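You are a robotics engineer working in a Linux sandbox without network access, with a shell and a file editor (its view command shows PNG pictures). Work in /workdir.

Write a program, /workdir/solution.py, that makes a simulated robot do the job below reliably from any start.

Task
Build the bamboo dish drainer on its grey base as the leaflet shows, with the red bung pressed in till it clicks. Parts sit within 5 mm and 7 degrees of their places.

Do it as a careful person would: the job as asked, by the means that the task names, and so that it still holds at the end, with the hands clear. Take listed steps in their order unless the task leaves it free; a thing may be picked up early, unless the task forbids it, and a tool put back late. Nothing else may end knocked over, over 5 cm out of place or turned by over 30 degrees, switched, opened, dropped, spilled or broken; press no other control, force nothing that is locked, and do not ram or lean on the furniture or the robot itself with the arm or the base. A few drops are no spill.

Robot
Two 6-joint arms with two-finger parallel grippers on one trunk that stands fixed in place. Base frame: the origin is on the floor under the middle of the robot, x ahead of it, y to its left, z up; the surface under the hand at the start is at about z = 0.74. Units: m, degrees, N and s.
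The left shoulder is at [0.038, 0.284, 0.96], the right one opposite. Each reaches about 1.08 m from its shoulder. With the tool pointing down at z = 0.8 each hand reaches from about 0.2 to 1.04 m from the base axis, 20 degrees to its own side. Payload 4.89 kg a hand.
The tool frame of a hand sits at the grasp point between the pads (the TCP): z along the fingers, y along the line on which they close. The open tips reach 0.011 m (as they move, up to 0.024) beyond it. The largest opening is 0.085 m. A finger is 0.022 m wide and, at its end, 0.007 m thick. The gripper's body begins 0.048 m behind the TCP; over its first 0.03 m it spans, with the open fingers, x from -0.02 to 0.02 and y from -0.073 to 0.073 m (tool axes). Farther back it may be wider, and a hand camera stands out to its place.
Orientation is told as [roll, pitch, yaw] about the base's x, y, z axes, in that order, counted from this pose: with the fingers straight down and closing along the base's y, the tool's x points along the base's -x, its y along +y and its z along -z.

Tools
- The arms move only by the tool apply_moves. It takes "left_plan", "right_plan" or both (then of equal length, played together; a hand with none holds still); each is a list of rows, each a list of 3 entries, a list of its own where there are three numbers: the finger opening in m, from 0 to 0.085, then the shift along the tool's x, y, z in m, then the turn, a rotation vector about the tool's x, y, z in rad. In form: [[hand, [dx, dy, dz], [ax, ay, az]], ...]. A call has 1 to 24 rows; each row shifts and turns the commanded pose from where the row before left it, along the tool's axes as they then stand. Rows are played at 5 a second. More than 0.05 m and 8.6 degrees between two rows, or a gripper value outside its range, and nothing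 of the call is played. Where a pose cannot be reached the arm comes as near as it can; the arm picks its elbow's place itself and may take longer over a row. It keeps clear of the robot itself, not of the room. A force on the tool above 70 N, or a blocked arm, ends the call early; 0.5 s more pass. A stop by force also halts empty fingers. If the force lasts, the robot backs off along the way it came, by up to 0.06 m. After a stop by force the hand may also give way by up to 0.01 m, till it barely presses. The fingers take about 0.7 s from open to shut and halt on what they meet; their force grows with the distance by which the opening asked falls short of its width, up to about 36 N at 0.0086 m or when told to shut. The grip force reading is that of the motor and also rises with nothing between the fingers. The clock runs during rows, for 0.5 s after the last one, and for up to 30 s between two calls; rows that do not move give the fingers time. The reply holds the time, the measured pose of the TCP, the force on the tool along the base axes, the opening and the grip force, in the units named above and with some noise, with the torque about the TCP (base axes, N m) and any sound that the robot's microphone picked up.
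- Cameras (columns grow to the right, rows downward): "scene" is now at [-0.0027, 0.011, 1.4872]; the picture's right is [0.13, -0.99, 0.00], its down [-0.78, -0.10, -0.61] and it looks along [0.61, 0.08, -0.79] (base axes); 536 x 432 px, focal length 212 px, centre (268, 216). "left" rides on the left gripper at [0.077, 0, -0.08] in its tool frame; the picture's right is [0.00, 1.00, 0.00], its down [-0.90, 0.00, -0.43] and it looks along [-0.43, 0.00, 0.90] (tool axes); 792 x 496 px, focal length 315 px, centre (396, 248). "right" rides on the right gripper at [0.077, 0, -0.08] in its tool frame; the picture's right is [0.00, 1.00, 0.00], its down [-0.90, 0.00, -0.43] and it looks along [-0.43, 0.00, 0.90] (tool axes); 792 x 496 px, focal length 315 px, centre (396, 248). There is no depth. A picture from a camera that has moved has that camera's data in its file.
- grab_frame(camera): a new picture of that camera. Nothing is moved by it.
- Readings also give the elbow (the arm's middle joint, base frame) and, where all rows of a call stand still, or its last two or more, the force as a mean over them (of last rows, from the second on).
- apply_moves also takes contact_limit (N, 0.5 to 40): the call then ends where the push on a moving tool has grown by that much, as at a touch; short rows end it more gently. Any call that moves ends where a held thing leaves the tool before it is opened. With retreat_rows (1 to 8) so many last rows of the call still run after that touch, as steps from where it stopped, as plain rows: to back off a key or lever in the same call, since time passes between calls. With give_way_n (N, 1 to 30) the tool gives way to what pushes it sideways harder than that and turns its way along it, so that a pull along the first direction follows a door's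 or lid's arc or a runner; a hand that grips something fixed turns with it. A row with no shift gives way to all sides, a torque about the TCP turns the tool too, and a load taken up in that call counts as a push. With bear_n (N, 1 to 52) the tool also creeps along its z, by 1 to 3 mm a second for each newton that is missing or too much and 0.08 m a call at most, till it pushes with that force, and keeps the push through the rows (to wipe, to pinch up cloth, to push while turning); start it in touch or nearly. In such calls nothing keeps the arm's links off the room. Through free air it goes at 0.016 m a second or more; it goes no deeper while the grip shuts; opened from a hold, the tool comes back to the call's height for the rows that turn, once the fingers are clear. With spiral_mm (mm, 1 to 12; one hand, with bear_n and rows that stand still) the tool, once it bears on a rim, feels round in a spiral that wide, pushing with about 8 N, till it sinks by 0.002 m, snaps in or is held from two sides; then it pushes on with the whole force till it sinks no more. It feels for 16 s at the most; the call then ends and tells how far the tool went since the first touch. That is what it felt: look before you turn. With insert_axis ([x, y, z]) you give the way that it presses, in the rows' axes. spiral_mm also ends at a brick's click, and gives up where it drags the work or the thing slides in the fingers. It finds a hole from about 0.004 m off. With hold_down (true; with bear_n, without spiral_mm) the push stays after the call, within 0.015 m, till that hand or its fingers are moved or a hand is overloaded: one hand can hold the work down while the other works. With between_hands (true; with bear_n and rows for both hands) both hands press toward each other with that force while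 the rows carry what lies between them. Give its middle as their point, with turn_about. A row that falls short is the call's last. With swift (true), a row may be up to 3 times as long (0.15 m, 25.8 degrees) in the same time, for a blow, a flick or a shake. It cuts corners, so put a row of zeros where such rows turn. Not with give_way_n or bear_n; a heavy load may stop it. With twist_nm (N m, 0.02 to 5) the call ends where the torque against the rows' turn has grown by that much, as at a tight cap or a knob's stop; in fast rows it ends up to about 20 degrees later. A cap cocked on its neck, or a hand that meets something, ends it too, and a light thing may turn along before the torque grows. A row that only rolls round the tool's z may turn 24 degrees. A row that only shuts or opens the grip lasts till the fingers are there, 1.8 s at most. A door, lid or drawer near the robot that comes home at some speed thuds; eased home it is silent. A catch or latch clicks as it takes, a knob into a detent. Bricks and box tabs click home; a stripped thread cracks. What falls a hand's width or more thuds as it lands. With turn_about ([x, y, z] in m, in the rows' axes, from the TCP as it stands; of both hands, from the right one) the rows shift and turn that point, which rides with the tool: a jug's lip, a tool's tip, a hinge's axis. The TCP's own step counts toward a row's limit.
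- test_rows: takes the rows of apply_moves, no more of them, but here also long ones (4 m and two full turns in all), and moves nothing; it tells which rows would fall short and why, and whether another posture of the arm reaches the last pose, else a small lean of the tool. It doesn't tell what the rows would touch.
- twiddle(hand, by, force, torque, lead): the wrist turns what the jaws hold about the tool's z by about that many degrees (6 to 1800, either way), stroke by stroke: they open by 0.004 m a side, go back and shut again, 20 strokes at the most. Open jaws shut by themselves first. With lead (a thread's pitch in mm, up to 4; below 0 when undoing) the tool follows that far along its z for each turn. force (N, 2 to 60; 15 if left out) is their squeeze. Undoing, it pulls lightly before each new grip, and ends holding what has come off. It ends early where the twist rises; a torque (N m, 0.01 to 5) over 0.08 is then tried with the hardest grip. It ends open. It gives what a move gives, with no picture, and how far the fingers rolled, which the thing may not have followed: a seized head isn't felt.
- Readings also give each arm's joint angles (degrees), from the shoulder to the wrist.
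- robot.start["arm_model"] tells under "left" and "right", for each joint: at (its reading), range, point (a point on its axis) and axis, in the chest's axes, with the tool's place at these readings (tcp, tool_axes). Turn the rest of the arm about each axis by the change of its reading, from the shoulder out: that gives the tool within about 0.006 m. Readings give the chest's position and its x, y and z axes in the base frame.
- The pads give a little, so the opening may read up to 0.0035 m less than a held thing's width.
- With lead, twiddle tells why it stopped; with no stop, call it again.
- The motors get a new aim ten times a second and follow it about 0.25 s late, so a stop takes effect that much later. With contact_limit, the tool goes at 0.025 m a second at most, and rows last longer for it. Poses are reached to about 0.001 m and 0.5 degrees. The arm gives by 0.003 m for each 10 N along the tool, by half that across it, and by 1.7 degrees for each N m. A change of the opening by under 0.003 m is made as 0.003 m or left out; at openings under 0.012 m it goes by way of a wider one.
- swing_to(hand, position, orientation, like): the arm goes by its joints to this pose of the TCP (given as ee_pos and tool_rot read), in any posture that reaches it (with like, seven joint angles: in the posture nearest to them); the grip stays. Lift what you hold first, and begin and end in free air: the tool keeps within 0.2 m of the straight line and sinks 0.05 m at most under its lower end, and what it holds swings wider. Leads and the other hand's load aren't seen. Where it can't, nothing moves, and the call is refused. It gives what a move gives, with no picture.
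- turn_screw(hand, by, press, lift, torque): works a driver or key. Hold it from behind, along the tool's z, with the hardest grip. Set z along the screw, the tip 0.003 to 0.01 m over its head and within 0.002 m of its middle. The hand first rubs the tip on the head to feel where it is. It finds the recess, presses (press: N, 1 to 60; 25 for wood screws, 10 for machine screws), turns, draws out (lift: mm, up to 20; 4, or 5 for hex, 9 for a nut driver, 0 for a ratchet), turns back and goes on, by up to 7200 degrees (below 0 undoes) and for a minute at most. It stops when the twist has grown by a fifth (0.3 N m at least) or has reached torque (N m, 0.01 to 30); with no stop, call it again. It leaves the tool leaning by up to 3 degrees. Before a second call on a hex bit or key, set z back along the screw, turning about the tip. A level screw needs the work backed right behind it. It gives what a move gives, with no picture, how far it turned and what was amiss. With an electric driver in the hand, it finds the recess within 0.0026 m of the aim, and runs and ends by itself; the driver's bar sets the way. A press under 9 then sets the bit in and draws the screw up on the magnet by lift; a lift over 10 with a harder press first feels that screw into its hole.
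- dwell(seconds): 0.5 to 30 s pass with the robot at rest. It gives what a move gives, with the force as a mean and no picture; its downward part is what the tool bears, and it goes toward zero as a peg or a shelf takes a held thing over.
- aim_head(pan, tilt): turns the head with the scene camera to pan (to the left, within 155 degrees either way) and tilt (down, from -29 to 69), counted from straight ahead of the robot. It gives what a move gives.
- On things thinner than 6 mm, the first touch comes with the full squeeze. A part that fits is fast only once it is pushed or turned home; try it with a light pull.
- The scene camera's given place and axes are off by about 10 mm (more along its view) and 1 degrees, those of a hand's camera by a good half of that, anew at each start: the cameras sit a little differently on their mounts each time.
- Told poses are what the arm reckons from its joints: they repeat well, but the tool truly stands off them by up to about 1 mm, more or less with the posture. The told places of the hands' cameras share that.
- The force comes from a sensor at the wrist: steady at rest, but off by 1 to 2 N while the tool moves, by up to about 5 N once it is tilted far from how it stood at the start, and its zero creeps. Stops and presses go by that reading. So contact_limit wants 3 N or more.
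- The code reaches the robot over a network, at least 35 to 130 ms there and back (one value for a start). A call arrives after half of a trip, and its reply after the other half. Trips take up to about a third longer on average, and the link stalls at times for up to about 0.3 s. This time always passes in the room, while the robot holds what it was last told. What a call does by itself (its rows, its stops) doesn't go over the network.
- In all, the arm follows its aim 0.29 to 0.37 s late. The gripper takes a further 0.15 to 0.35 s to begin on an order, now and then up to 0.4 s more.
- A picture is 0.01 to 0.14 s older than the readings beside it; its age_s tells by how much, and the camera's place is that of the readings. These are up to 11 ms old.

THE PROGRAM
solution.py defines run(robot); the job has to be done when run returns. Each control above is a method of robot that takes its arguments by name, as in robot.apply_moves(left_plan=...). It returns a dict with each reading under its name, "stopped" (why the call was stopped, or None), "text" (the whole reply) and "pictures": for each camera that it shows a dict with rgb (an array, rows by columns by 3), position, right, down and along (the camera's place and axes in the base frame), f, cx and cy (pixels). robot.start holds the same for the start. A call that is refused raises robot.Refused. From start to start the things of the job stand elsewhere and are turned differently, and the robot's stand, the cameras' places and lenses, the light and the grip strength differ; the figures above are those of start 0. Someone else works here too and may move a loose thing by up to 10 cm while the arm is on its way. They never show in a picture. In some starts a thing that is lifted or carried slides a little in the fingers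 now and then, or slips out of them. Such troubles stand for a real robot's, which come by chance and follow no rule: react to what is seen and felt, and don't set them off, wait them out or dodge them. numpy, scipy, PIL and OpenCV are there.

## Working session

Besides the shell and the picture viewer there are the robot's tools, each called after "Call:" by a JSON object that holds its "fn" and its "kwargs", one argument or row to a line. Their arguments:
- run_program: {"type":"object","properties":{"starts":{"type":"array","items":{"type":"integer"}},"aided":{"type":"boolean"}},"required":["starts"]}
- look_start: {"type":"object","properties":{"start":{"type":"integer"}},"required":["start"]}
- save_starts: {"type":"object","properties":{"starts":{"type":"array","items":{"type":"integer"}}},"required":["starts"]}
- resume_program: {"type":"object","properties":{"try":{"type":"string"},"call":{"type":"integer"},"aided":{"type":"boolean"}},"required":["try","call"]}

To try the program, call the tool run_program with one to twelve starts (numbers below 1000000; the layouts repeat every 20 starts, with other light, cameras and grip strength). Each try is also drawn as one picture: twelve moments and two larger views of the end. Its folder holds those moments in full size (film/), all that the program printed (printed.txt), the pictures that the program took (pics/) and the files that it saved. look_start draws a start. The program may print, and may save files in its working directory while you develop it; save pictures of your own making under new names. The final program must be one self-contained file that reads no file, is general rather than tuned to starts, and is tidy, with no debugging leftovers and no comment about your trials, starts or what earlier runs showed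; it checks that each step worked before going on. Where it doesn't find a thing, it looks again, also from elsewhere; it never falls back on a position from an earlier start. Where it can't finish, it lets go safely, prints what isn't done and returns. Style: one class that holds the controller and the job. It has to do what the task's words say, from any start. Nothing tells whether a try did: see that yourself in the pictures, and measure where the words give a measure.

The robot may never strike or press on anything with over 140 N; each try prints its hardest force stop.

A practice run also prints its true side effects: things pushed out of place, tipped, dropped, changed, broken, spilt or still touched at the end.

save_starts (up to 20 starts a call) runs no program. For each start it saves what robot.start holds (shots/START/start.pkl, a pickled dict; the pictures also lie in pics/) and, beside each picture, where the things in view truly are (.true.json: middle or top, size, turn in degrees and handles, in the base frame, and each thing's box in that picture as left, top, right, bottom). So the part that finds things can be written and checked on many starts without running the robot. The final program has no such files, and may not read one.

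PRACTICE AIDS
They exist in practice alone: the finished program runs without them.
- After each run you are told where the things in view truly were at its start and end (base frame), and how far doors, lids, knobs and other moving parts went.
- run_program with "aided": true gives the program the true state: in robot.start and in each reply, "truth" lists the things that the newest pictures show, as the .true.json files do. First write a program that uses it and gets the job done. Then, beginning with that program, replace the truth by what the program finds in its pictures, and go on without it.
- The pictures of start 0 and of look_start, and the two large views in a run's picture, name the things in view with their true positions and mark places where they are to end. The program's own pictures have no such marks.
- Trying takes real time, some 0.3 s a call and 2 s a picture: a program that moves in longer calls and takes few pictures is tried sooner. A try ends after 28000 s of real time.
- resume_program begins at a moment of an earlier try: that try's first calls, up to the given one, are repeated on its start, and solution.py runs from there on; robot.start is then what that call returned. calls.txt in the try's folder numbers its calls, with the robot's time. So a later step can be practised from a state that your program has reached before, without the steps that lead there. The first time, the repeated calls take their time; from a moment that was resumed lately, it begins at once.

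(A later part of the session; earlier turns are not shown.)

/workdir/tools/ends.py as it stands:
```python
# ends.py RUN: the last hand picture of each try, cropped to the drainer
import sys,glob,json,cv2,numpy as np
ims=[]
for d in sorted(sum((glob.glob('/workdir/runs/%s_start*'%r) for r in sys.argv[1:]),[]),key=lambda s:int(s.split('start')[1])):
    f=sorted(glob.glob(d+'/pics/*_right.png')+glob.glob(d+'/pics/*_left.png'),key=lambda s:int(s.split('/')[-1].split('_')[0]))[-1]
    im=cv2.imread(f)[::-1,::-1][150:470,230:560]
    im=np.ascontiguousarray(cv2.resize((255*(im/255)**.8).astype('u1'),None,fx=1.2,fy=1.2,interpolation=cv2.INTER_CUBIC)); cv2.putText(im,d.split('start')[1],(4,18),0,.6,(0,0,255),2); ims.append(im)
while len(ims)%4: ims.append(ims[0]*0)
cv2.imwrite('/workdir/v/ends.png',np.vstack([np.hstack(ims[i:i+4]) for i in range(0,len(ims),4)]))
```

Call:
{"fn": "run_program", "kwargs": {
  "starts": [6000,6001,6003,6004,6006,6007,6008,6011,6013,6014,6017,6018]
}}

```text
start 6000: the program ran to its end; ended at 715 s after 361 calls; force stops 0; side effects: none; picture: runs/047_start6000/film.png
truly, at the start (base frame, m): notched drainer foot middle [0.58, 0.417, 0.76], turned -90.0 degrees; drilled drainer rail middle [0.6, 0.521, 0.761], turned 0.0 degrees; notched drainer foot middle [0.58, 0.365, 0.76], turned -90.0 degrees; drilled drainer rail middle [0.6, 0.469, 0.761], turned 0.0 degrees; plate peg middle [0.705, -0.202, 0.799], turned -90.0 degrees; plate peg middle [0.705, -0.252, 0.799], turned -90.0 degrees; plate peg middle [0.657, -0.152, 0.799], turned -90.0 degrees; plate peg middle [0.657, -0.202, 0.799], turned -90.0 degrees; plate peg middle [0.657, -0.252, 0.799], turned -90.0 degrees; tall glass post middle [0.705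, -0.152, 0.823], turned -90.0 degrees; plate peg middle [0.657, -0.302, 0.799], turned -90.0 degrees; plate peg middle [0.609, -0.152, 0.799], turned -90.0 degrees; plate peg middle [0.609, -0.202, 0.799], turned -90.0 degrees; plate peg middle [0.609, -0.252, 0.799], turned -90.0 degrees; plate peg middle [0.609, -0.302, 0.799], turned -90.0 degrees; tall glass post middle [0.705, -0.302, 0.823], turned -90.0 degrees
truly, at the end (base frame, m): notched drainer foot middle [0.63, 0.038, 0.758], turned -90.0 degrees; drilled drainer rail middle [0.588, 0.143, 0.763], turned -90.0 degrees; notched drainer foot middle [0.631, 0.248, 0.758], turned -90.0 degrees; drilled drainer rail middle [0.672, 0.143, 0.763], turned -90.0 degrees; plate peg middle [0.587, 0.095, 0.81], turned -74.0 degrees; plate peg middle [0.588, 0.127, 0.81], turned -72.0 degrees; plate peg middle [0.588, 0.159, 0.81], turned -47.0 degrees; plate peg middle [0.588, 0.191, 0.81], turned -31.0 degrees; plate peg middle [0.589, 0.223, 0.81], turned -43.0 degrees; tall glass post middle [0.587, 0.063, 0.834], turned -78.0 degrees; plate peg middle [0.672, 0.095, 0.81], turned -27.0 degrees; plate peg middle [0.672, 0.127, 0.81], turned -46.0 degrees; plate peg middle [0.672, 0.159, 0.81], turned -39.0 degrees; plate peg middle [0.672, 0.191, 0.81], turned -28.0 degrees; plate peg middle [0.672, 0.223, 0.81], turned -37.0 degrees; tall glass post middle [0.672, 0.063, 0.834], turned -52.0 degrees
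Trouble: the fingers have missed the bung
The bung has clicked home.
The drainer is built.

start 6001: the program ran to its end; ended at 665 s after 329 calls; force stops 0; side effects: none; picture: runs/047_start6001/film.png
truly, at the start (base frame, m): notched drainer foot middle [0.63, 0.267, 0.76], turned -90.0 degrees; drilled drainer rail middle [0.65, 0.371, 0.761], turned 0.0 degrees; notched drainer foot middle [0.63, 0.215, 0.76], turned -90.0 degrees; drilled drainer rail middle [0.65, 0.319, 0.761], turned 0.0 degrees; plate peg middle [0.739, -0.357, 0.799], turned -87.0 degrees; plate peg middle [0.742, -0.407, 0.799], turned -87.0 degrees; plate peg middle [0.688, -0.309, 0.799], turned -87.0 degrees; plate peg middle [0.691, -0.359, 0.799], turned -87.0 degrees; plate peg middle [0.694, -0.409, 0.799], turned -87.0 degrees; tall glass post middle [0.736, -0.307, 0.823], turned -87.0 degrees; plate peg middle [0.697, -0.459, 0.799], turned -87.0 degrees; plate peg middle [0.64, -0.312, 0.799], turned -87.0 degrees; plate peg middle [0.643, -0.362, 0.799], turned -87.0 degrees; plate peg middle [0.646, -0.412, 0.799], turned -87.0 degrees; plate peg middle [0.649, -0.462, 0.799], turned -87.0 degrees; tall glass post middle [0.744, -0.456, 0.823], turned -87.0 degrees
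truly, at the end (base frame, m): notched drainer foot middle [0.679, -0.111, 0.758], turned -90.0 degrees; drilled drainer rail middle [0.637, -0.006, 0.763], turned -90.0 degrees; notched drainer foot middle [0.679, 0.099, 0.758], turned -90.0 degrees; drilled drainer rail middle [0.721, -0.006, 0.763], turned -90.0 degrees; plate peg middle [0.637, -0.022, 0.81], turned 11.0 degrees; plate peg middle [0.637, -0.054, 0.81], turned 0.0 degrees; plate peg middle [0.721, -0.054, 0.81], turned -44.0 degrees; plate peg middle [0.637, 0.074, 0.81], turned -49.0 degrees; plate peg middle [0.637, 0.042, 0.81], turned -22.0 degrees; tall glass post middle [0.721, -0.086, 0.834], turned -75.0 degrees; plate peg middle [0.637, 0.01, 0.81], turned -14.0 degrees; plate peg middle [0.721, 0.074, 0.81], turned -59.0 degrees; plate peg middle [0.721, 0.042, 0.81], turned -16.0 degrees; plate peg middle [0.721, 0.01, 0.81], turned -29.0 degrees; plate peg middle [0.721, -0.022, 0.81], turned -9.0 degrees; tall glass post middle [0.637, -0.086, 0.834], turned -65.0 degrees
The bung has clicked home.
The drainer is built.

start 6003: the program ran to its end; ended at 542 s after 290 calls; force stops 0; side effects: none; picture: runs/047_start6003/film.png
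truly, at the start (base frame, m): notched drainer foot middle [0.589, 0.507, 0.76], turned -89.0 degrees; drilled drainer rail middle [0.6, 0.471, 0.761], turned 0.0 degrees; notched drainer foot middle [0.58, 0.315, 0.76], turned -90.0 degrees; drilled drainer rail middle [0.6, 0.419, 0.761], turned 0.0 degrees; plate peg middle [0.677, -0.224, 0.799], turned -90.0 degrees; plate peg middle [0.677, -0.274, 0.799], turned -90.0 degrees; plate peg middle [0.629, -0.174, 0.799], turned -90.0 degrees; plate peg middle [0.629, -0.224, 0.799], turned -90.0 degrees; plate peg middle [0.629, -0.274, 0.799], turned -90.0 degrees; tall glass post middle [0.677, -0.174, 0.823], turned -90.0 degrees; plate peg middle [0.629, -0.324, 0.799], turned -90.0 degrees; plate peg middle [0.581, -0.174, 0.799], turned -90.0 degrees; plate peg middle [0.581, -0.224, 0.799], turned -90.0 degrees; plate peg middle [0.581, -0.274, 0.799], turned -90.0 degrees; plate peg middle [0.581, -0.324, 0.799], turned -90.0 degrees; tall glass post middle [0.677, -0.324, 0.823], turned -90.0 degrees
truly, at the end (base frame, m): notched drainer foot middle [0.63, -0.011, 0.758], turned -90.0 degrees; drilled drainer rail middle [0.673, 0.094, 0.763], turned -90.0 degrees; notched drainer foot middle [0.63, 0.199, 0.758], turned -90.0 degrees; drilled drainer rail middle [0.589, 0.094, 0.763], turned -90.0 degrees; plate peg middle [0.588, 0.078, 0.81], turned -93.0 degrees; plate peg middle [0.588, 0.046, 0.81], turned 6.0 degrees; plate peg middle [0.673, 0.046, 0.81], turned -57.0 degrees; plate peg middle [0.589, 0.174, 0.81], turned -52.0 degrees; plate peg middle [0.589, 0.142, 0.81], turned -24.0 degrees; tall glass post middle [0.672, 0.013, 0.834], turned -69.0 degrees; plate peg middle [0.589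, 0.11, 0.81], turned -29.0 degrees; plate peg middle [0.673, 0.174, 0.81], turned -59.0 degrees; plate peg middle [0.673, 0.142, 0.81], turned -38.0 degrees; plate peg middle [0.673, 0.109, 0.81], turned -33.0 degrees; plate peg middle [0.672, 0.078, 0.81], turned -18.0 degrees; tall glass post middle [0.588, 0.014, 0.834], turned -60.0 degrees
The bung has clicked home.
The drainer is built.

start 6004: the program ran to its end; ended at 634 s after 325 calls; force stops 0; side effects: none; picture: runs/047_start6004/film.png
truly, at the start (base frame, m): notched drainer foot middle [0.53, 0.317, 0.76], turned -90.0 degrees; drilled drainer rail middle [0.55, 0.421, 0.761], turned 0.0 degrees; notched drainer foot middle [0.53, 0.265, 0.76], turned -90.0 degrees; drilled drainer rail middle [0.55, 0.369, 0.761], turned 0.0 degrees; plate peg middle [0.659, -0.293, 0.799], turned -89.0 degrees; plate peg middle [0.66, -0.343, 0.799], turned -89.0 degrees; plate peg middle [0.61, -0.244, 0.799], turned -89.0 degrees; plate peg middle [0.611, -0.294, 0.799], turned -89.0 degrees; plate peg middle [0.612, -0.344, 0.799], turned -89.0 degrees; tall glass post middle [0.658, -0.243, 0.823], turned -89.0 degrees; plate peg middle [0.612, -0.394, 0.799], turned -89.0 degrees; plate peg middle [0.562, -0.245, 0.799], turned -89.0 degrees; plate peg middle [0.563, -0.295, 0.799], turned -89.0 degrees; plate peg middle [0.564, -0.345, 0.799], turned -89.0 degrees; plate peg middle [0.564, -0.395, 0.799], turned -89.0 degrees; tall glass post middle [0.66, -0.393, 0.823], turned -89.0 degrees
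truly, at the end (base frame, m): notched drainer foot middle [0.581, 0.149, 0.758], turned -90.0 degrees; drilled drainer rail middle [0.539, 0.043, 0.763], turned -90.0 degrees; notched drainer foot middle [0.581, -0.061, 0.758], turned -90.0 degrees; drilled drainer rail middle [0.623, 0.044, 0.763], turned -90.0 degrees; plate peg middle [0.539, 0.027, 0.81], turned -87.0 degrees; plate peg middle [0.54, -0.005, 0.81], turned 18.0 degrees; plate peg middle [0.624, -0.004, 0.81], turned -53.0 degrees; plate peg middle [0.54, 0.124, 0.81], turned -38.0 degrees; plate peg middle [0.539, 0.092, 0.81], turned -16.0 degrees; tall glass post middle [0.623, -0.036, 0.834], turned -60.0 degrees; plate peg middle [0.54, 0.059, 0.81], turned -35.0 degrees; plate peg middle [0.623, 0.124, 0.81], turned -67.0 degrees; plate peg middle [0.623, 0.092, 0.81], turned -31.0 degrees; plate peg middle [0.624, 0.06, 0.81], turned -44.0 degrees; plate peg middle [0.623, 0.028, 0.81], turned -12.0 degrees; tall glass post middle [0.539, -0.037, 0.834], turned -49.0 degrees
The bung has clicked home.
Trouble: the foot is no longer where it was
The drainer is built.

start 6006: the program ran to its end; ended at 678 s after 345 calls; force stops 0; side effects: none; picture: runs/047_start6006/film.png
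truly, at the start (base frame, m): notched drainer foot middle [0.678, 0.32, 0.76], turned -93.0 degrees; drilled drainer rail middle [0.703, 0.423, 0.761], turned -3.0 degrees; notched drainer foot middle [0.693, 0.259, 0.76], turned -107.0 degrees; drilled drainer rail middle [0.701, 0.371, 0.761], turned -3.0 degrees; plate peg middle [0.802, -0.292, 0.799], turned -93.0 degrees; plate peg middle [0.8, -0.342, 0.799], turned -93.0 degrees; plate peg middle [0.757, -0.24, 0.799], turned -93.0 degrees; plate peg middle [0.754, -0.29, 0.799], turned -93.0 degrees; plate peg middle [0.752, -0.34, 0.799], turned -93.0 degrees; tall glass post middle [0.805, -0.242, 0.823], turned -93.0 degrees; plate peg middle [0.749, -0.389, 0.799], turned -93.0 degrees; plate peg middle [0.709, -0.237, 0.799], turned -93.0 degrees; plate peg middle [0.706, -0.287, 0.799], turned -93.0 degrees; plate peg middle [0.704, -0.337, 0.799], turned -93.0 degrees; plate peg middle [0.701, -0.387, 0.799], turned -93.0 degrees; tall glass post middle [0.797, -0.392, 0.823], turned -93.0 degrees
truly, at the end (base frame, m): notched drainer foot middle [0.731, 0.148, 0.758], turned -90.0 degrees; drilled drainer rail middle [0.689, 0.042, 0.763], turned 90.0 degrees; notched drainer foot middle [0.731, -0.062, 0.758], turned -90.0 degrees; drilled drainer rail middle [0.773, 0.043, 0.763], turned -90.0 degrees; plate peg middle [0.689, -0.006, 0.81], turned 6.0 degrees; plate peg middle [0.689, 0.027, 0.81], turned 6.0 degrees; plate peg middle [0.689, 0.058, 0.81], turned -35.0 degrees; plate peg middle [0.689, 0.09, 0.81], turned -34.0 degrees; plate peg middle [0.689, 0.122, 0.81], turned -55.0 degrees; tall glass post middle [0.689, -0.038, 0.834], turned -84.0 degrees; plate peg middle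 [0.773, -0.005, 0.81], turned -29.0 degrees; plate peg middle [0.773, 0.027, 0.81], turned -36.0 degrees; plate peg middle [0.773, 0.059, 0.81], turned -40.0 degrees; plate peg middle [0.773, 0.091, 0.81], turned -55.0 degrees; plate peg middle [0.773, 0.123, 0.81], turned -20.0 degrees; tall glass post middle [0.772, -0.037, 0.834], turned -71.0 degrees
The bung has clicked home.
Trouble: the foot is no longer where it was
Trouble: the rail has left the fingers
The drainer is built.

start 6007: the program ran to its end; ended at 746 s after 377 calls; force stops 0; side effects: none; picture: runs/047_start6007/film.png
truly, at the start (base frame, m): notched drainer foot middle [0.53, 0.317, 0.76], turned -90.0 degrees; drilled drainer rail middle [0.562, 0.472, 0.753], turned -1.0 degrees; notched drainer foot middle [0.53, 0.265, 0.76], turned -90.0 degrees; drilled drainer rail middle [0.55, 0.369, 0.761], turned 0.0 degrees; plate peg middle [0.633, -0.303, 0.799], turned -94.0 degrees; plate peg middle [0.629, -0.353, 0.799], turned -94.0 degrees; plate peg middle [0.588, -0.25, 0.799], turned -94.0 degrees; plate peg middle [0.585, -0.299, 0.799], turned -94.0 degrees; plate peg middle [0.581, -0.349, 0.799], turned -94.0 degrees; tall glass post middle [0.636, -0.253, 0.823], turned -94.0 degrees; plate peg middle [0.578, -0.399, 0.799], turned -94.0 degrees; plate peg middle [0.54, -0.246, 0.799], turned -94.0 degrees; plate peg middle [0.537, -0.296, 0.799], turned -94.0 degrees; plate peg middle [0.533, -0.346, 0.799], turned -94.0 degrees; plate peg middle [0.53, -0.396, 0.799], turned -94.0 degrees; tall glass post middle [0.626, -0.403, 0.823], turned -94.0 degrees
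truly, at the end (base frame, m): notched drainer foot middle [0.58, 0.149, 0.758], turned -90.0 degrees; drilled drainer rail middle [0.538, 0.044, 0.763], turned -90.0 degrees; notched drainer foot middle [0.58, -0.061, 0.758], turned -90.0 degrees; drilled drainer rail middle [0.622, 0.044, 0.763], turned -90.0 degrees; plate peg middle [0.537, 0.028, 0.81], turned -75.0 degrees; plate peg middle [0.538, 0.06, 0.81], turned 13.0 degrees; plate peg middle [0.538, 0.092, 0.81], turned -39.0 degrees; plate peg middle [0.538, 0.124, 0.81], turned -41.0 degrees; plate peg middle [0.621, -0.004, 0.81], turned -43.0 degrees; tall glass post middle [0.537, -0.036, 0.834], turned -66.0 degrees; plate peg middle [0.621, 0.028, 0.81], turned -28.0 degrees; plate peg middle [0.621, 0.06, 0.81], turned -43.0 degrees; plate peg middle [0.622, 0.092, 0.81], turned -74.0 degrees; plate peg middle [0.537, -0.004, 0.81], turned 116.0 degrees; plate peg middle [0.622, 0.124, 0.81], turned -50.0 degrees; tall glass post middle [0.621, -0.036, 0.834], turned -48.0 degrees
The bung has clicked home.
Trouble: the peg has left the fingers
The drainer is built.

start 6008: the program ran to its end; ended at 580 s after 296 calls; force stops 0; side effects: none; picture: runs/047_start6008/film.png
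truly, at the start (base frame, m): notched drainer foot middle [0.481, 0.486, 0.752], turned 100.0 degrees; drilled drainer rail middle [0.5, 0.421, 0.761], turned 0.0 degrees; notched drainer foot middle [0.471, 0.274, 0.76], turned -124.0 degrees; drilled drainer rail middle [0.5, 0.369, 0.761], turned 0.0 degrees; plate peg middle [0.595, -0.28, 0.799], turned -83.0 degrees; plate peg middle [0.601, -0.33, 0.799], turned -83.0 degrees; plate peg middle [0.542, -0.236, 0.799], turned -83.0 degrees; plate peg middle [0.548, -0.286, 0.799], turned -83.0 degrees; plate peg middle [0.554, -0.336, 0.799], turned -83.0 degrees; tall glass post middle [0.59, -0.231, 0.823], turned -83.0 degrees; plate peg middle [0.559, -0.385, 0.799], turned -83.0 degrees; plate peg middle [0.494, -0.242, 0.799], turned -83.0 degrees; plate peg middle [0.5, -0.291, 0.799], turned -83.0 degrees; plate peg middle [0.506, -0.341, 0.799], turned -83.0 degrees; plate peg middle [0.512, -0.391, 0.799], turned -83.0 degrees; tall glass post middle [0.607, -0.38, 0.823], turned -83.0 degrees
truly, at the end (base frame, m): notched drainer foot middle [0.531, -0.061, 0.758], turned 90.0 degrees; drilled drainer rail middle [0.573, 0.044, 0.763], turned -90.0 degrees; notched drainer foot middle [0.531, 0.149, 0.758], turned -90.0 degrees; drilled drainer rail middle [0.489, 0.043, 0.763], turned -90.0 degrees; plate peg middle [0.489, 0.027, 0.81], turned 8.0 degrees; plate peg middle [0.489, -0.005, 0.81], turned 9.0 degrees; plate peg middle [0.574, -0.004, 0.81], turned -30.0 degrees; plate peg middle [0.49, 0.123, 0.81], turned -38.0 degrees; plate peg middle [0.49, 0.091, 0.81], turned -15.0 degrees; tall glass post middle [0.573, -0.036, 0.834], turned -61.0 degrees; plate peg middle [0.49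, 0.059, 0.81], turned -12.0 degrees; plate peg middle [0.574, 0.124, 0.81], turned -60.0 degrees; plate peg middle [0.574, 0.092, 0.81], turned -24.0 degrees; plate peg middle [0.574, 0.06, 0.81], turned -19.0 degrees; plate peg middle [0.574, 0.028, 0.81], turned -20.0 degrees; tall glass post middle [0.489, -0.037, 0.834], turned -49.0 degrees
The bung has clicked home.
The drainer is built.

start 6011: the program ran to its end; ended at 578 s after 292 calls; force stops 0; side effects: none; picture: runs/047_start6011/film.png
truly, at the start (base frame, m): notched drainer foot middle [0.628, 0.34, 0.76], turned -94.0 degrees; drilled drainer rail middle [0.655, 0.442, 0.761], turned -4.0 degrees; notched drainer foot middle [0.624, 0.288, 0.76], turned -94.0 degrees; drilled drainer rail middle [0.651, 0.39, 0.761], turned -4.0 degrees; plate peg middle [0.748, -0.285, 0.799], turned -86.0 degrees; plate peg middle [0.751, -0.335, 0.799], turned -86.0 degrees; plate peg middle [0.697, -0.239, 0.799], turned -86.0 degrees; plate peg middle [0.7, -0.289, 0.799], turned -86.0 degrees; plate peg middle [0.703, -0.338, 0.799], turned -86.0 degrees; tall glass post middle [0.745, -0.235, 0.823], turned -86.0 degrees; plate peg middle [0.707, -0.388, 0.799], turned -86.0 degrees; plate peg middle [0.649, -0.242, 0.799], turned -86.0 degrees; plate peg middle [0.652, -0.292, 0.799], turned -86.0 degrees; plate peg middle [0.656, -0.342, 0.799], turned -86.0 degrees; plate peg middle [0.659, -0.392, 0.799], turned -86.0 degrees; tall glass post middle [0.755, -0.385, 0.823], turned -86.0 degrees
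truly, at the end (base frame, m): notched drainer foot middle [0.68, -0.062, 0.758], turned -90.0 degrees; drilled drainer rail middle [0.638, 0.043, 0.763], turned -90.0 degrees; notched drainer foot middle [0.68, 0.148, 0.758], turned -90.0 degrees; drilled drainer rail middle [0.722, 0.043, 0.763], turned -90.0 degrees; plate peg middle [0.638, 0.026, 0.81], turned -5.0 degrees; plate peg middle [0.638, -0.006, 0.81], turned 6.0 degrees; plate peg middle [0.722, -0.005, 0.81], turned -36.0 degrees; plate peg middle [0.638, 0.122, 0.81], turned -60.0 degrees; plate peg middle [0.638, 0.09, 0.81], turned -27.0 degrees; tall glass post middle [0.722, -0.037, 0.834], turned -77.0 degrees; plate peg middle [0.638, 0.059, 0.81], turned -20.0 degrees; plate peg middle [0.722, 0.123, 0.81], turned -42.0 degrees; plate peg middle [0.722, 0.091, 0.81], turned -25.0 degrees; plate peg middle [0.722, 0.059, 0.81], turned -24.0 degrees; plate peg middle [0.722, 0.027, 0.81], turned -23.0 degrees; tall glass post middle [0.637, -0.037, 0.834], turned -65.0 degrees
The bung has clicked home.
The drainer is built.

start 6013: the program ran to its end; ended at 571 s after 295 calls; force stops 0; side effects: none; picture: runs/047_start6013/film.png
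truly, at the start (base frame, m): notched drainer foot middle [0.63, 0.417, 0.76], turned -90.0 degrees; drilled drainer rail middle [0.65, 0.521, 0.761], turned 0.0 degrees; notched drainer foot middle [0.63, 0.365, 0.76], turned -90.0 degrees; drilled drainer rail middle [0.65, 0.469, 0.761], turned 0.0 degrees; plate peg middle [0.747, -0.193, 0.799], turned -87.0 degrees; plate peg middle [0.75, -0.243, 0.799], turned -87.0 degrees; plate peg middle [0.697, -0.145, 0.799], turned -87.0 degrees; plate peg middle [0.7, -0.195, 0.799], turned -87.0 degrees; plate peg middle [0.702, -0.245, 0.799], turned -87.0 degrees; tall glass post middle [0.745, -0.143, 0.823], turned -87.0 degrees; plate peg middle [0.704, -0.295, 0.799], turned -87.0 degrees; plate peg middle [0.649, -0.147, 0.799], turned -87.0 degrees; plate peg middle [0.652, -0.197, 0.799], turned -87.0 degrees; plate peg middle [0.654, -0.247, 0.799], turned -87.0 degrees; plate peg middle [0.656, -0.297, 0.799], turned -87.0 degrees; tall glass post middle [0.752, -0.293, 0.823], turned -87.0 degrees
truly, at the end (base frame, m): notched drainer foot middle [0.681, 0.039, 0.758], turned -90.0 degrees; drilled drainer rail middle [0.722, 0.144, 0.763], turned -90.0 degrees; notched drainer foot middle [0.68, 0.249, 0.758], turned -90.0 degrees; drilled drainer rail middle [0.638, 0.143, 0.763], turned -90.0 degrees; plate peg middle [0.638, 0.127, 0.81], turned -73.0 degrees; plate peg middle [0.638, 0.095, 0.81], turned -65.0 degrees; plate peg middle [0.722, 0.096, 0.81], turned -43.0 degrees; plate peg middle [0.638, 0.223, 0.81], turned -85.0 degrees; plate peg middle [0.638, 0.191, 0.81], turned -39.0 degrees; tall glass post middle [0.722, 0.064, 0.834], turned -84.0 degrees; plate peg middle [0.639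, 0.159, 0.81], turned -31.0 degrees; plate peg middle [0.722, 0.225, 0.81], turned -52.0 degrees; plate peg middle [0.722, 0.192, 0.81], turned -16.0 degrees; plate peg middle [0.722, 0.16, 0.81], turned -38.0 degrees; plate peg middle [0.722, 0.128, 0.81], turned -21.0 degrees; tall glass post middle [0.638, 0.063, 0.834], turned -50.0 degrees
The bung has clicked home.
The drainer is built.

start 6014: the program ran to its end; ended at 550 s after 290 calls; force stops 0; side effects: none; picture: runs/047_start6014/film.png
truly, at the start (base frame, m): notched drainer foot middle [0.527, 0.373, 0.76], turned -93.0 degrees; drilled drainer rail middle [0.553, 0.475, 0.761], turned -3.0 degrees; notched drainer foot middle [0.524, 0.321, 0.76], turned -93.0 degrees; drilled drainer rail middle [0.55, 0.424, 0.761], turned -3.0 degrees; plate peg middle [0.629, -0.231, 0.799], turned -88.0 degrees; plate peg middle [0.631, -0.281, 0.799], turned -88.0 degrees; plate peg middle [0.578, -0.183, 0.799], turned -88.0 degrees; plate peg middle [0.581, -0.233, 0.799], turned -88.0 degrees; plate peg middle [0.583, -0.283, 0.799], turned -88.0 degrees; tall glass post middle [0.626, -0.181, 0.823], turned -88.0 degrees; plate peg middle [0.585, -0.333, 0.799], turned -88.0 degrees; plate peg middle [0.531, -0.185, 0.799], turned -88.0 degrees; plate peg middle [0.533, -0.235, 0.799], turned -88.0 degrees; plate peg middle [0.535, -0.285, 0.799], turned -88.0 degrees; plate peg middle [0.537, -0.335, 0.799], turned -88.0 degrees; tall glass post middle [0.633, -0.331, 0.823], turned -88.0 degrees
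truly, at the end (base frame, m): notched drainer foot middle [0.581, -0.012, 0.758], turned -90.0 degrees; drilled drainer rail middle [0.539, 0.093, 0.763], turned -90.0 degrees; notched drainer foot middle [0.581, 0.198, 0.758], turned -90.0 degrees; drilled drainer rail middle [0.623, 0.093, 0.763], turned -90.0 degrees; plate peg middle [0.539, 0.077, 0.81], turned -75.0 degrees; plate peg middle [0.539, 0.045, 0.81], turned -70.0 degrees; plate peg middle [0.624, 0.045, 0.81], turned -42.0 degrees; plate peg middle [0.54, 0.173, 0.81], turned -53.0 degrees; plate peg middle [0.539, 0.141, 0.81], turned -33.0 degrees; tall glass post middle [0.623, 0.013, 0.834], turned -67.0 degrees; plate peg middle [0.539, 0.109, 0.81], turned -26.0 degrees; plate peg middle [0.624, 0.173, 0.81], turned -74.0 degrees; plate peg middle [0.623, 0.141, 0.81], turned -34.0 degrees; plate peg middle [0.623, 0.109, 0.81], turned -33.0 degrees; plate peg middle [0.623, 0.077, 0.81], turned -26.0 degrees; tall glass post middle [0.539, 0.013, 0.834], turned -49.0 degrees
The bung has clicked home.
The drainer is built.

start 6017: the program ran to its end; ended at 641 s after 321 calls; force stops 0; side effects: none; picture: runs/047_start6017/film.png
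truly, at the start (base frame, m): notched drainer foot middle [0.68, 0.417, 0.76], turned -90.0 degrees; drilled drainer rail middle [0.7, 0.521, 0.761], turned 0.0 degrees; notched drainer foot middle [0.699, 0.582, 0.749], turned 88.0 degrees; drilled drainer rail middle [0.7, 0.469, 0.761], turned 0.0 degrees; plate peg middle [0.805, -0.202, 0.799], turned -90.0 degrees; plate peg middle [0.805, -0.252, 0.799], turned -90.0 degrees; plate peg middle [0.757, -0.152, 0.799], turned -90.0 degrees; plate peg middle [0.757, -0.202, 0.799], turned -90.0 degrees; plate peg middle [0.757, -0.252, 0.799], turned -90.0 degrees; tall glass post middle [0.805, -0.152, 0.823], turned -90.0 degrees; plate peg middle [0.757, -0.302, 0.799], turned -90.0 degrees; plate peg middle [0.709, -0.152, 0.799], turned -90.0 degrees; plate peg middle [0.709, -0.202, 0.799], turned -90.0 degrees; plate peg middle [0.709, -0.252, 0.799], turned -90.0 degrees; plate peg middle [0.709, -0.302, 0.799], turned -90.0 degrees; tall glass post middle [0.805, -0.302, 0.823], turned -90.0 degrees
truly, at the end (base frame, m): notched drainer foot middle [0.731, 0.249, 0.758], turned -90.0 degrees; drilled drainer rail middle [0.773, 0.144, 0.763], turned -90.0 degrees; notched drainer foot middle [0.731, 0.039, 0.758], turned 90.0 degrees; drilled drainer rail middle [0.689, 0.143, 0.763], turned -90.0 degrees; plate peg middle [0.689, 0.095, 0.81], turned -52.0 degrees; plate peg middle [0.689, 0.127, 0.81], turned 9.0 degrees; plate peg middle [0.688, 0.223, 0.81], turned -54.0 degrees; plate peg middle [0.689, 0.191, 0.81], turned -35.0 degrees; plate peg middle [0.772, 0.096, 0.81], turned -26.0 degrees; tall glass post middle [0.689, 0.063, 0.834], turned -71.0 degrees; plate peg middle [0.689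, 0.159, 0.81], turned -3.0 degrees; plate peg middle [0.772, 0.224, 0.81], turned -59.0 degrees; plate peg middle [0.773, 0.16, 0.81], turned -117.0 degrees; plate peg middle [0.772, 0.192, 0.81], turned -125.0 degrees; plate peg middle [0.773, 0.128, 0.81], turned -30.0 degrees; tall glass post middle [0.773, 0.064, 0.834], turned -70.0 degrees
The bung has clicked home.
The drainer is built.

start 6018: the program ran to its end; ended at 701 s after 376 calls; force stops 0; side effects: none; picture: runs/047_start6018/film.png
truly, at the start (base frame, m): notched drainer foot middle [0.63, 0.255, 0.76], turned 87.0 degrees; drilled drainer rail middle [0.7, 0.371, 0.761], turned 0.0 degrees; notched drainer foot middle [0.68, 0.215, 0.76], turned -90.0 degrees; drilled drainer rail middle [0.7, 0.319, 0.761], turned 0.0 degrees; plate peg middle [0.806, -0.35, 0.799], turned -95.0 degrees; plate peg middle [0.801, -0.4, 0.799], turned -95.0 degrees; plate peg middle [0.762, -0.296, 0.799], turned -95.0 degrees; plate peg middle [0.758, -0.346, 0.799], turned -95.0 degrees; plate peg middle [0.754, -0.396, 0.799], turned -95.0 degrees; tall glass post middle [0.81, -0.301, 0.823], turned -95.0 degrees; plate peg middle [0.749, -0.446, 0.799], turned -95.0 degrees; plate peg middle [0.715, -0.292, 0.799], turned -95.0 degrees; plate peg middle [0.71, -0.342, 0.799], turned -95.0 degrees; plate peg middle [0.706, -0.392, 0.799], turned -95.0 degrees; plate peg middle [0.701, -0.442, 0.799], turned -95.0 degrees; tall glass post middle [0.797, -0.45, 0.823], turned -95.0 degrees
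truly, at the end (base frame, m): notched drainer foot middle [0.73, 0.098, 0.758], turned 90.0 degrees; drilled drainer rail middle [0.689, -0.007, 0.763], turned -90.0 degrees; notched drainer foot middle [0.73, -0.112, 0.758], turned -90.0 degrees; drilled drainer rail middle [0.773, -0.007, 0.763], turned -90.0 degrees; plate peg middle [0.689, -0.055, 0.81], turned -73.0 degrees; plate peg middle [0.689, -0.023, 0.81], turned 4.0 degrees; plate peg middle [0.688, 0.009, 0.81], turned -33.0 degrees; plate peg middle [0.689, 0.041, 0.81], turned -26.0 degrees; plate peg middle [0.689, 0.073, 0.81], turned -63.0 degrees; tall glass post middle [0.688, -0.087, 0.834], turned -83.0 degrees; plate peg middle [0.773, -0.055, 0.81], turned -25.0 degrees; plate peg middle [0.772, -0.023, 0.81], turned -49.0 degrees; plate peg middle [0.773, 0.009, 0.81], turned -57.0 degrees; plate peg middle [0.773, 0.041, 0.81], turned -27.0 degrees; plate peg middle [0.773, 0.073, 0.81], turned -50.0 degrees; tall glass post middle [0.772, -0.087, 0.834], turned -69.0 degrees
The bung has clicked home.
Trouble: the foot has left the fingers
Trouble: the rail has left the fingers
Trouble: the cup has left the fingers
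The drainer is built.
```

```bash
cd /workdir && python3 tools/ends.py 047 && ls -la v/ends.png && wc -l solution.py
```

```text
-rw-r--r-- 1 agent agent 2676867 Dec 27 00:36 v/ends.png
1862 solution.py
```

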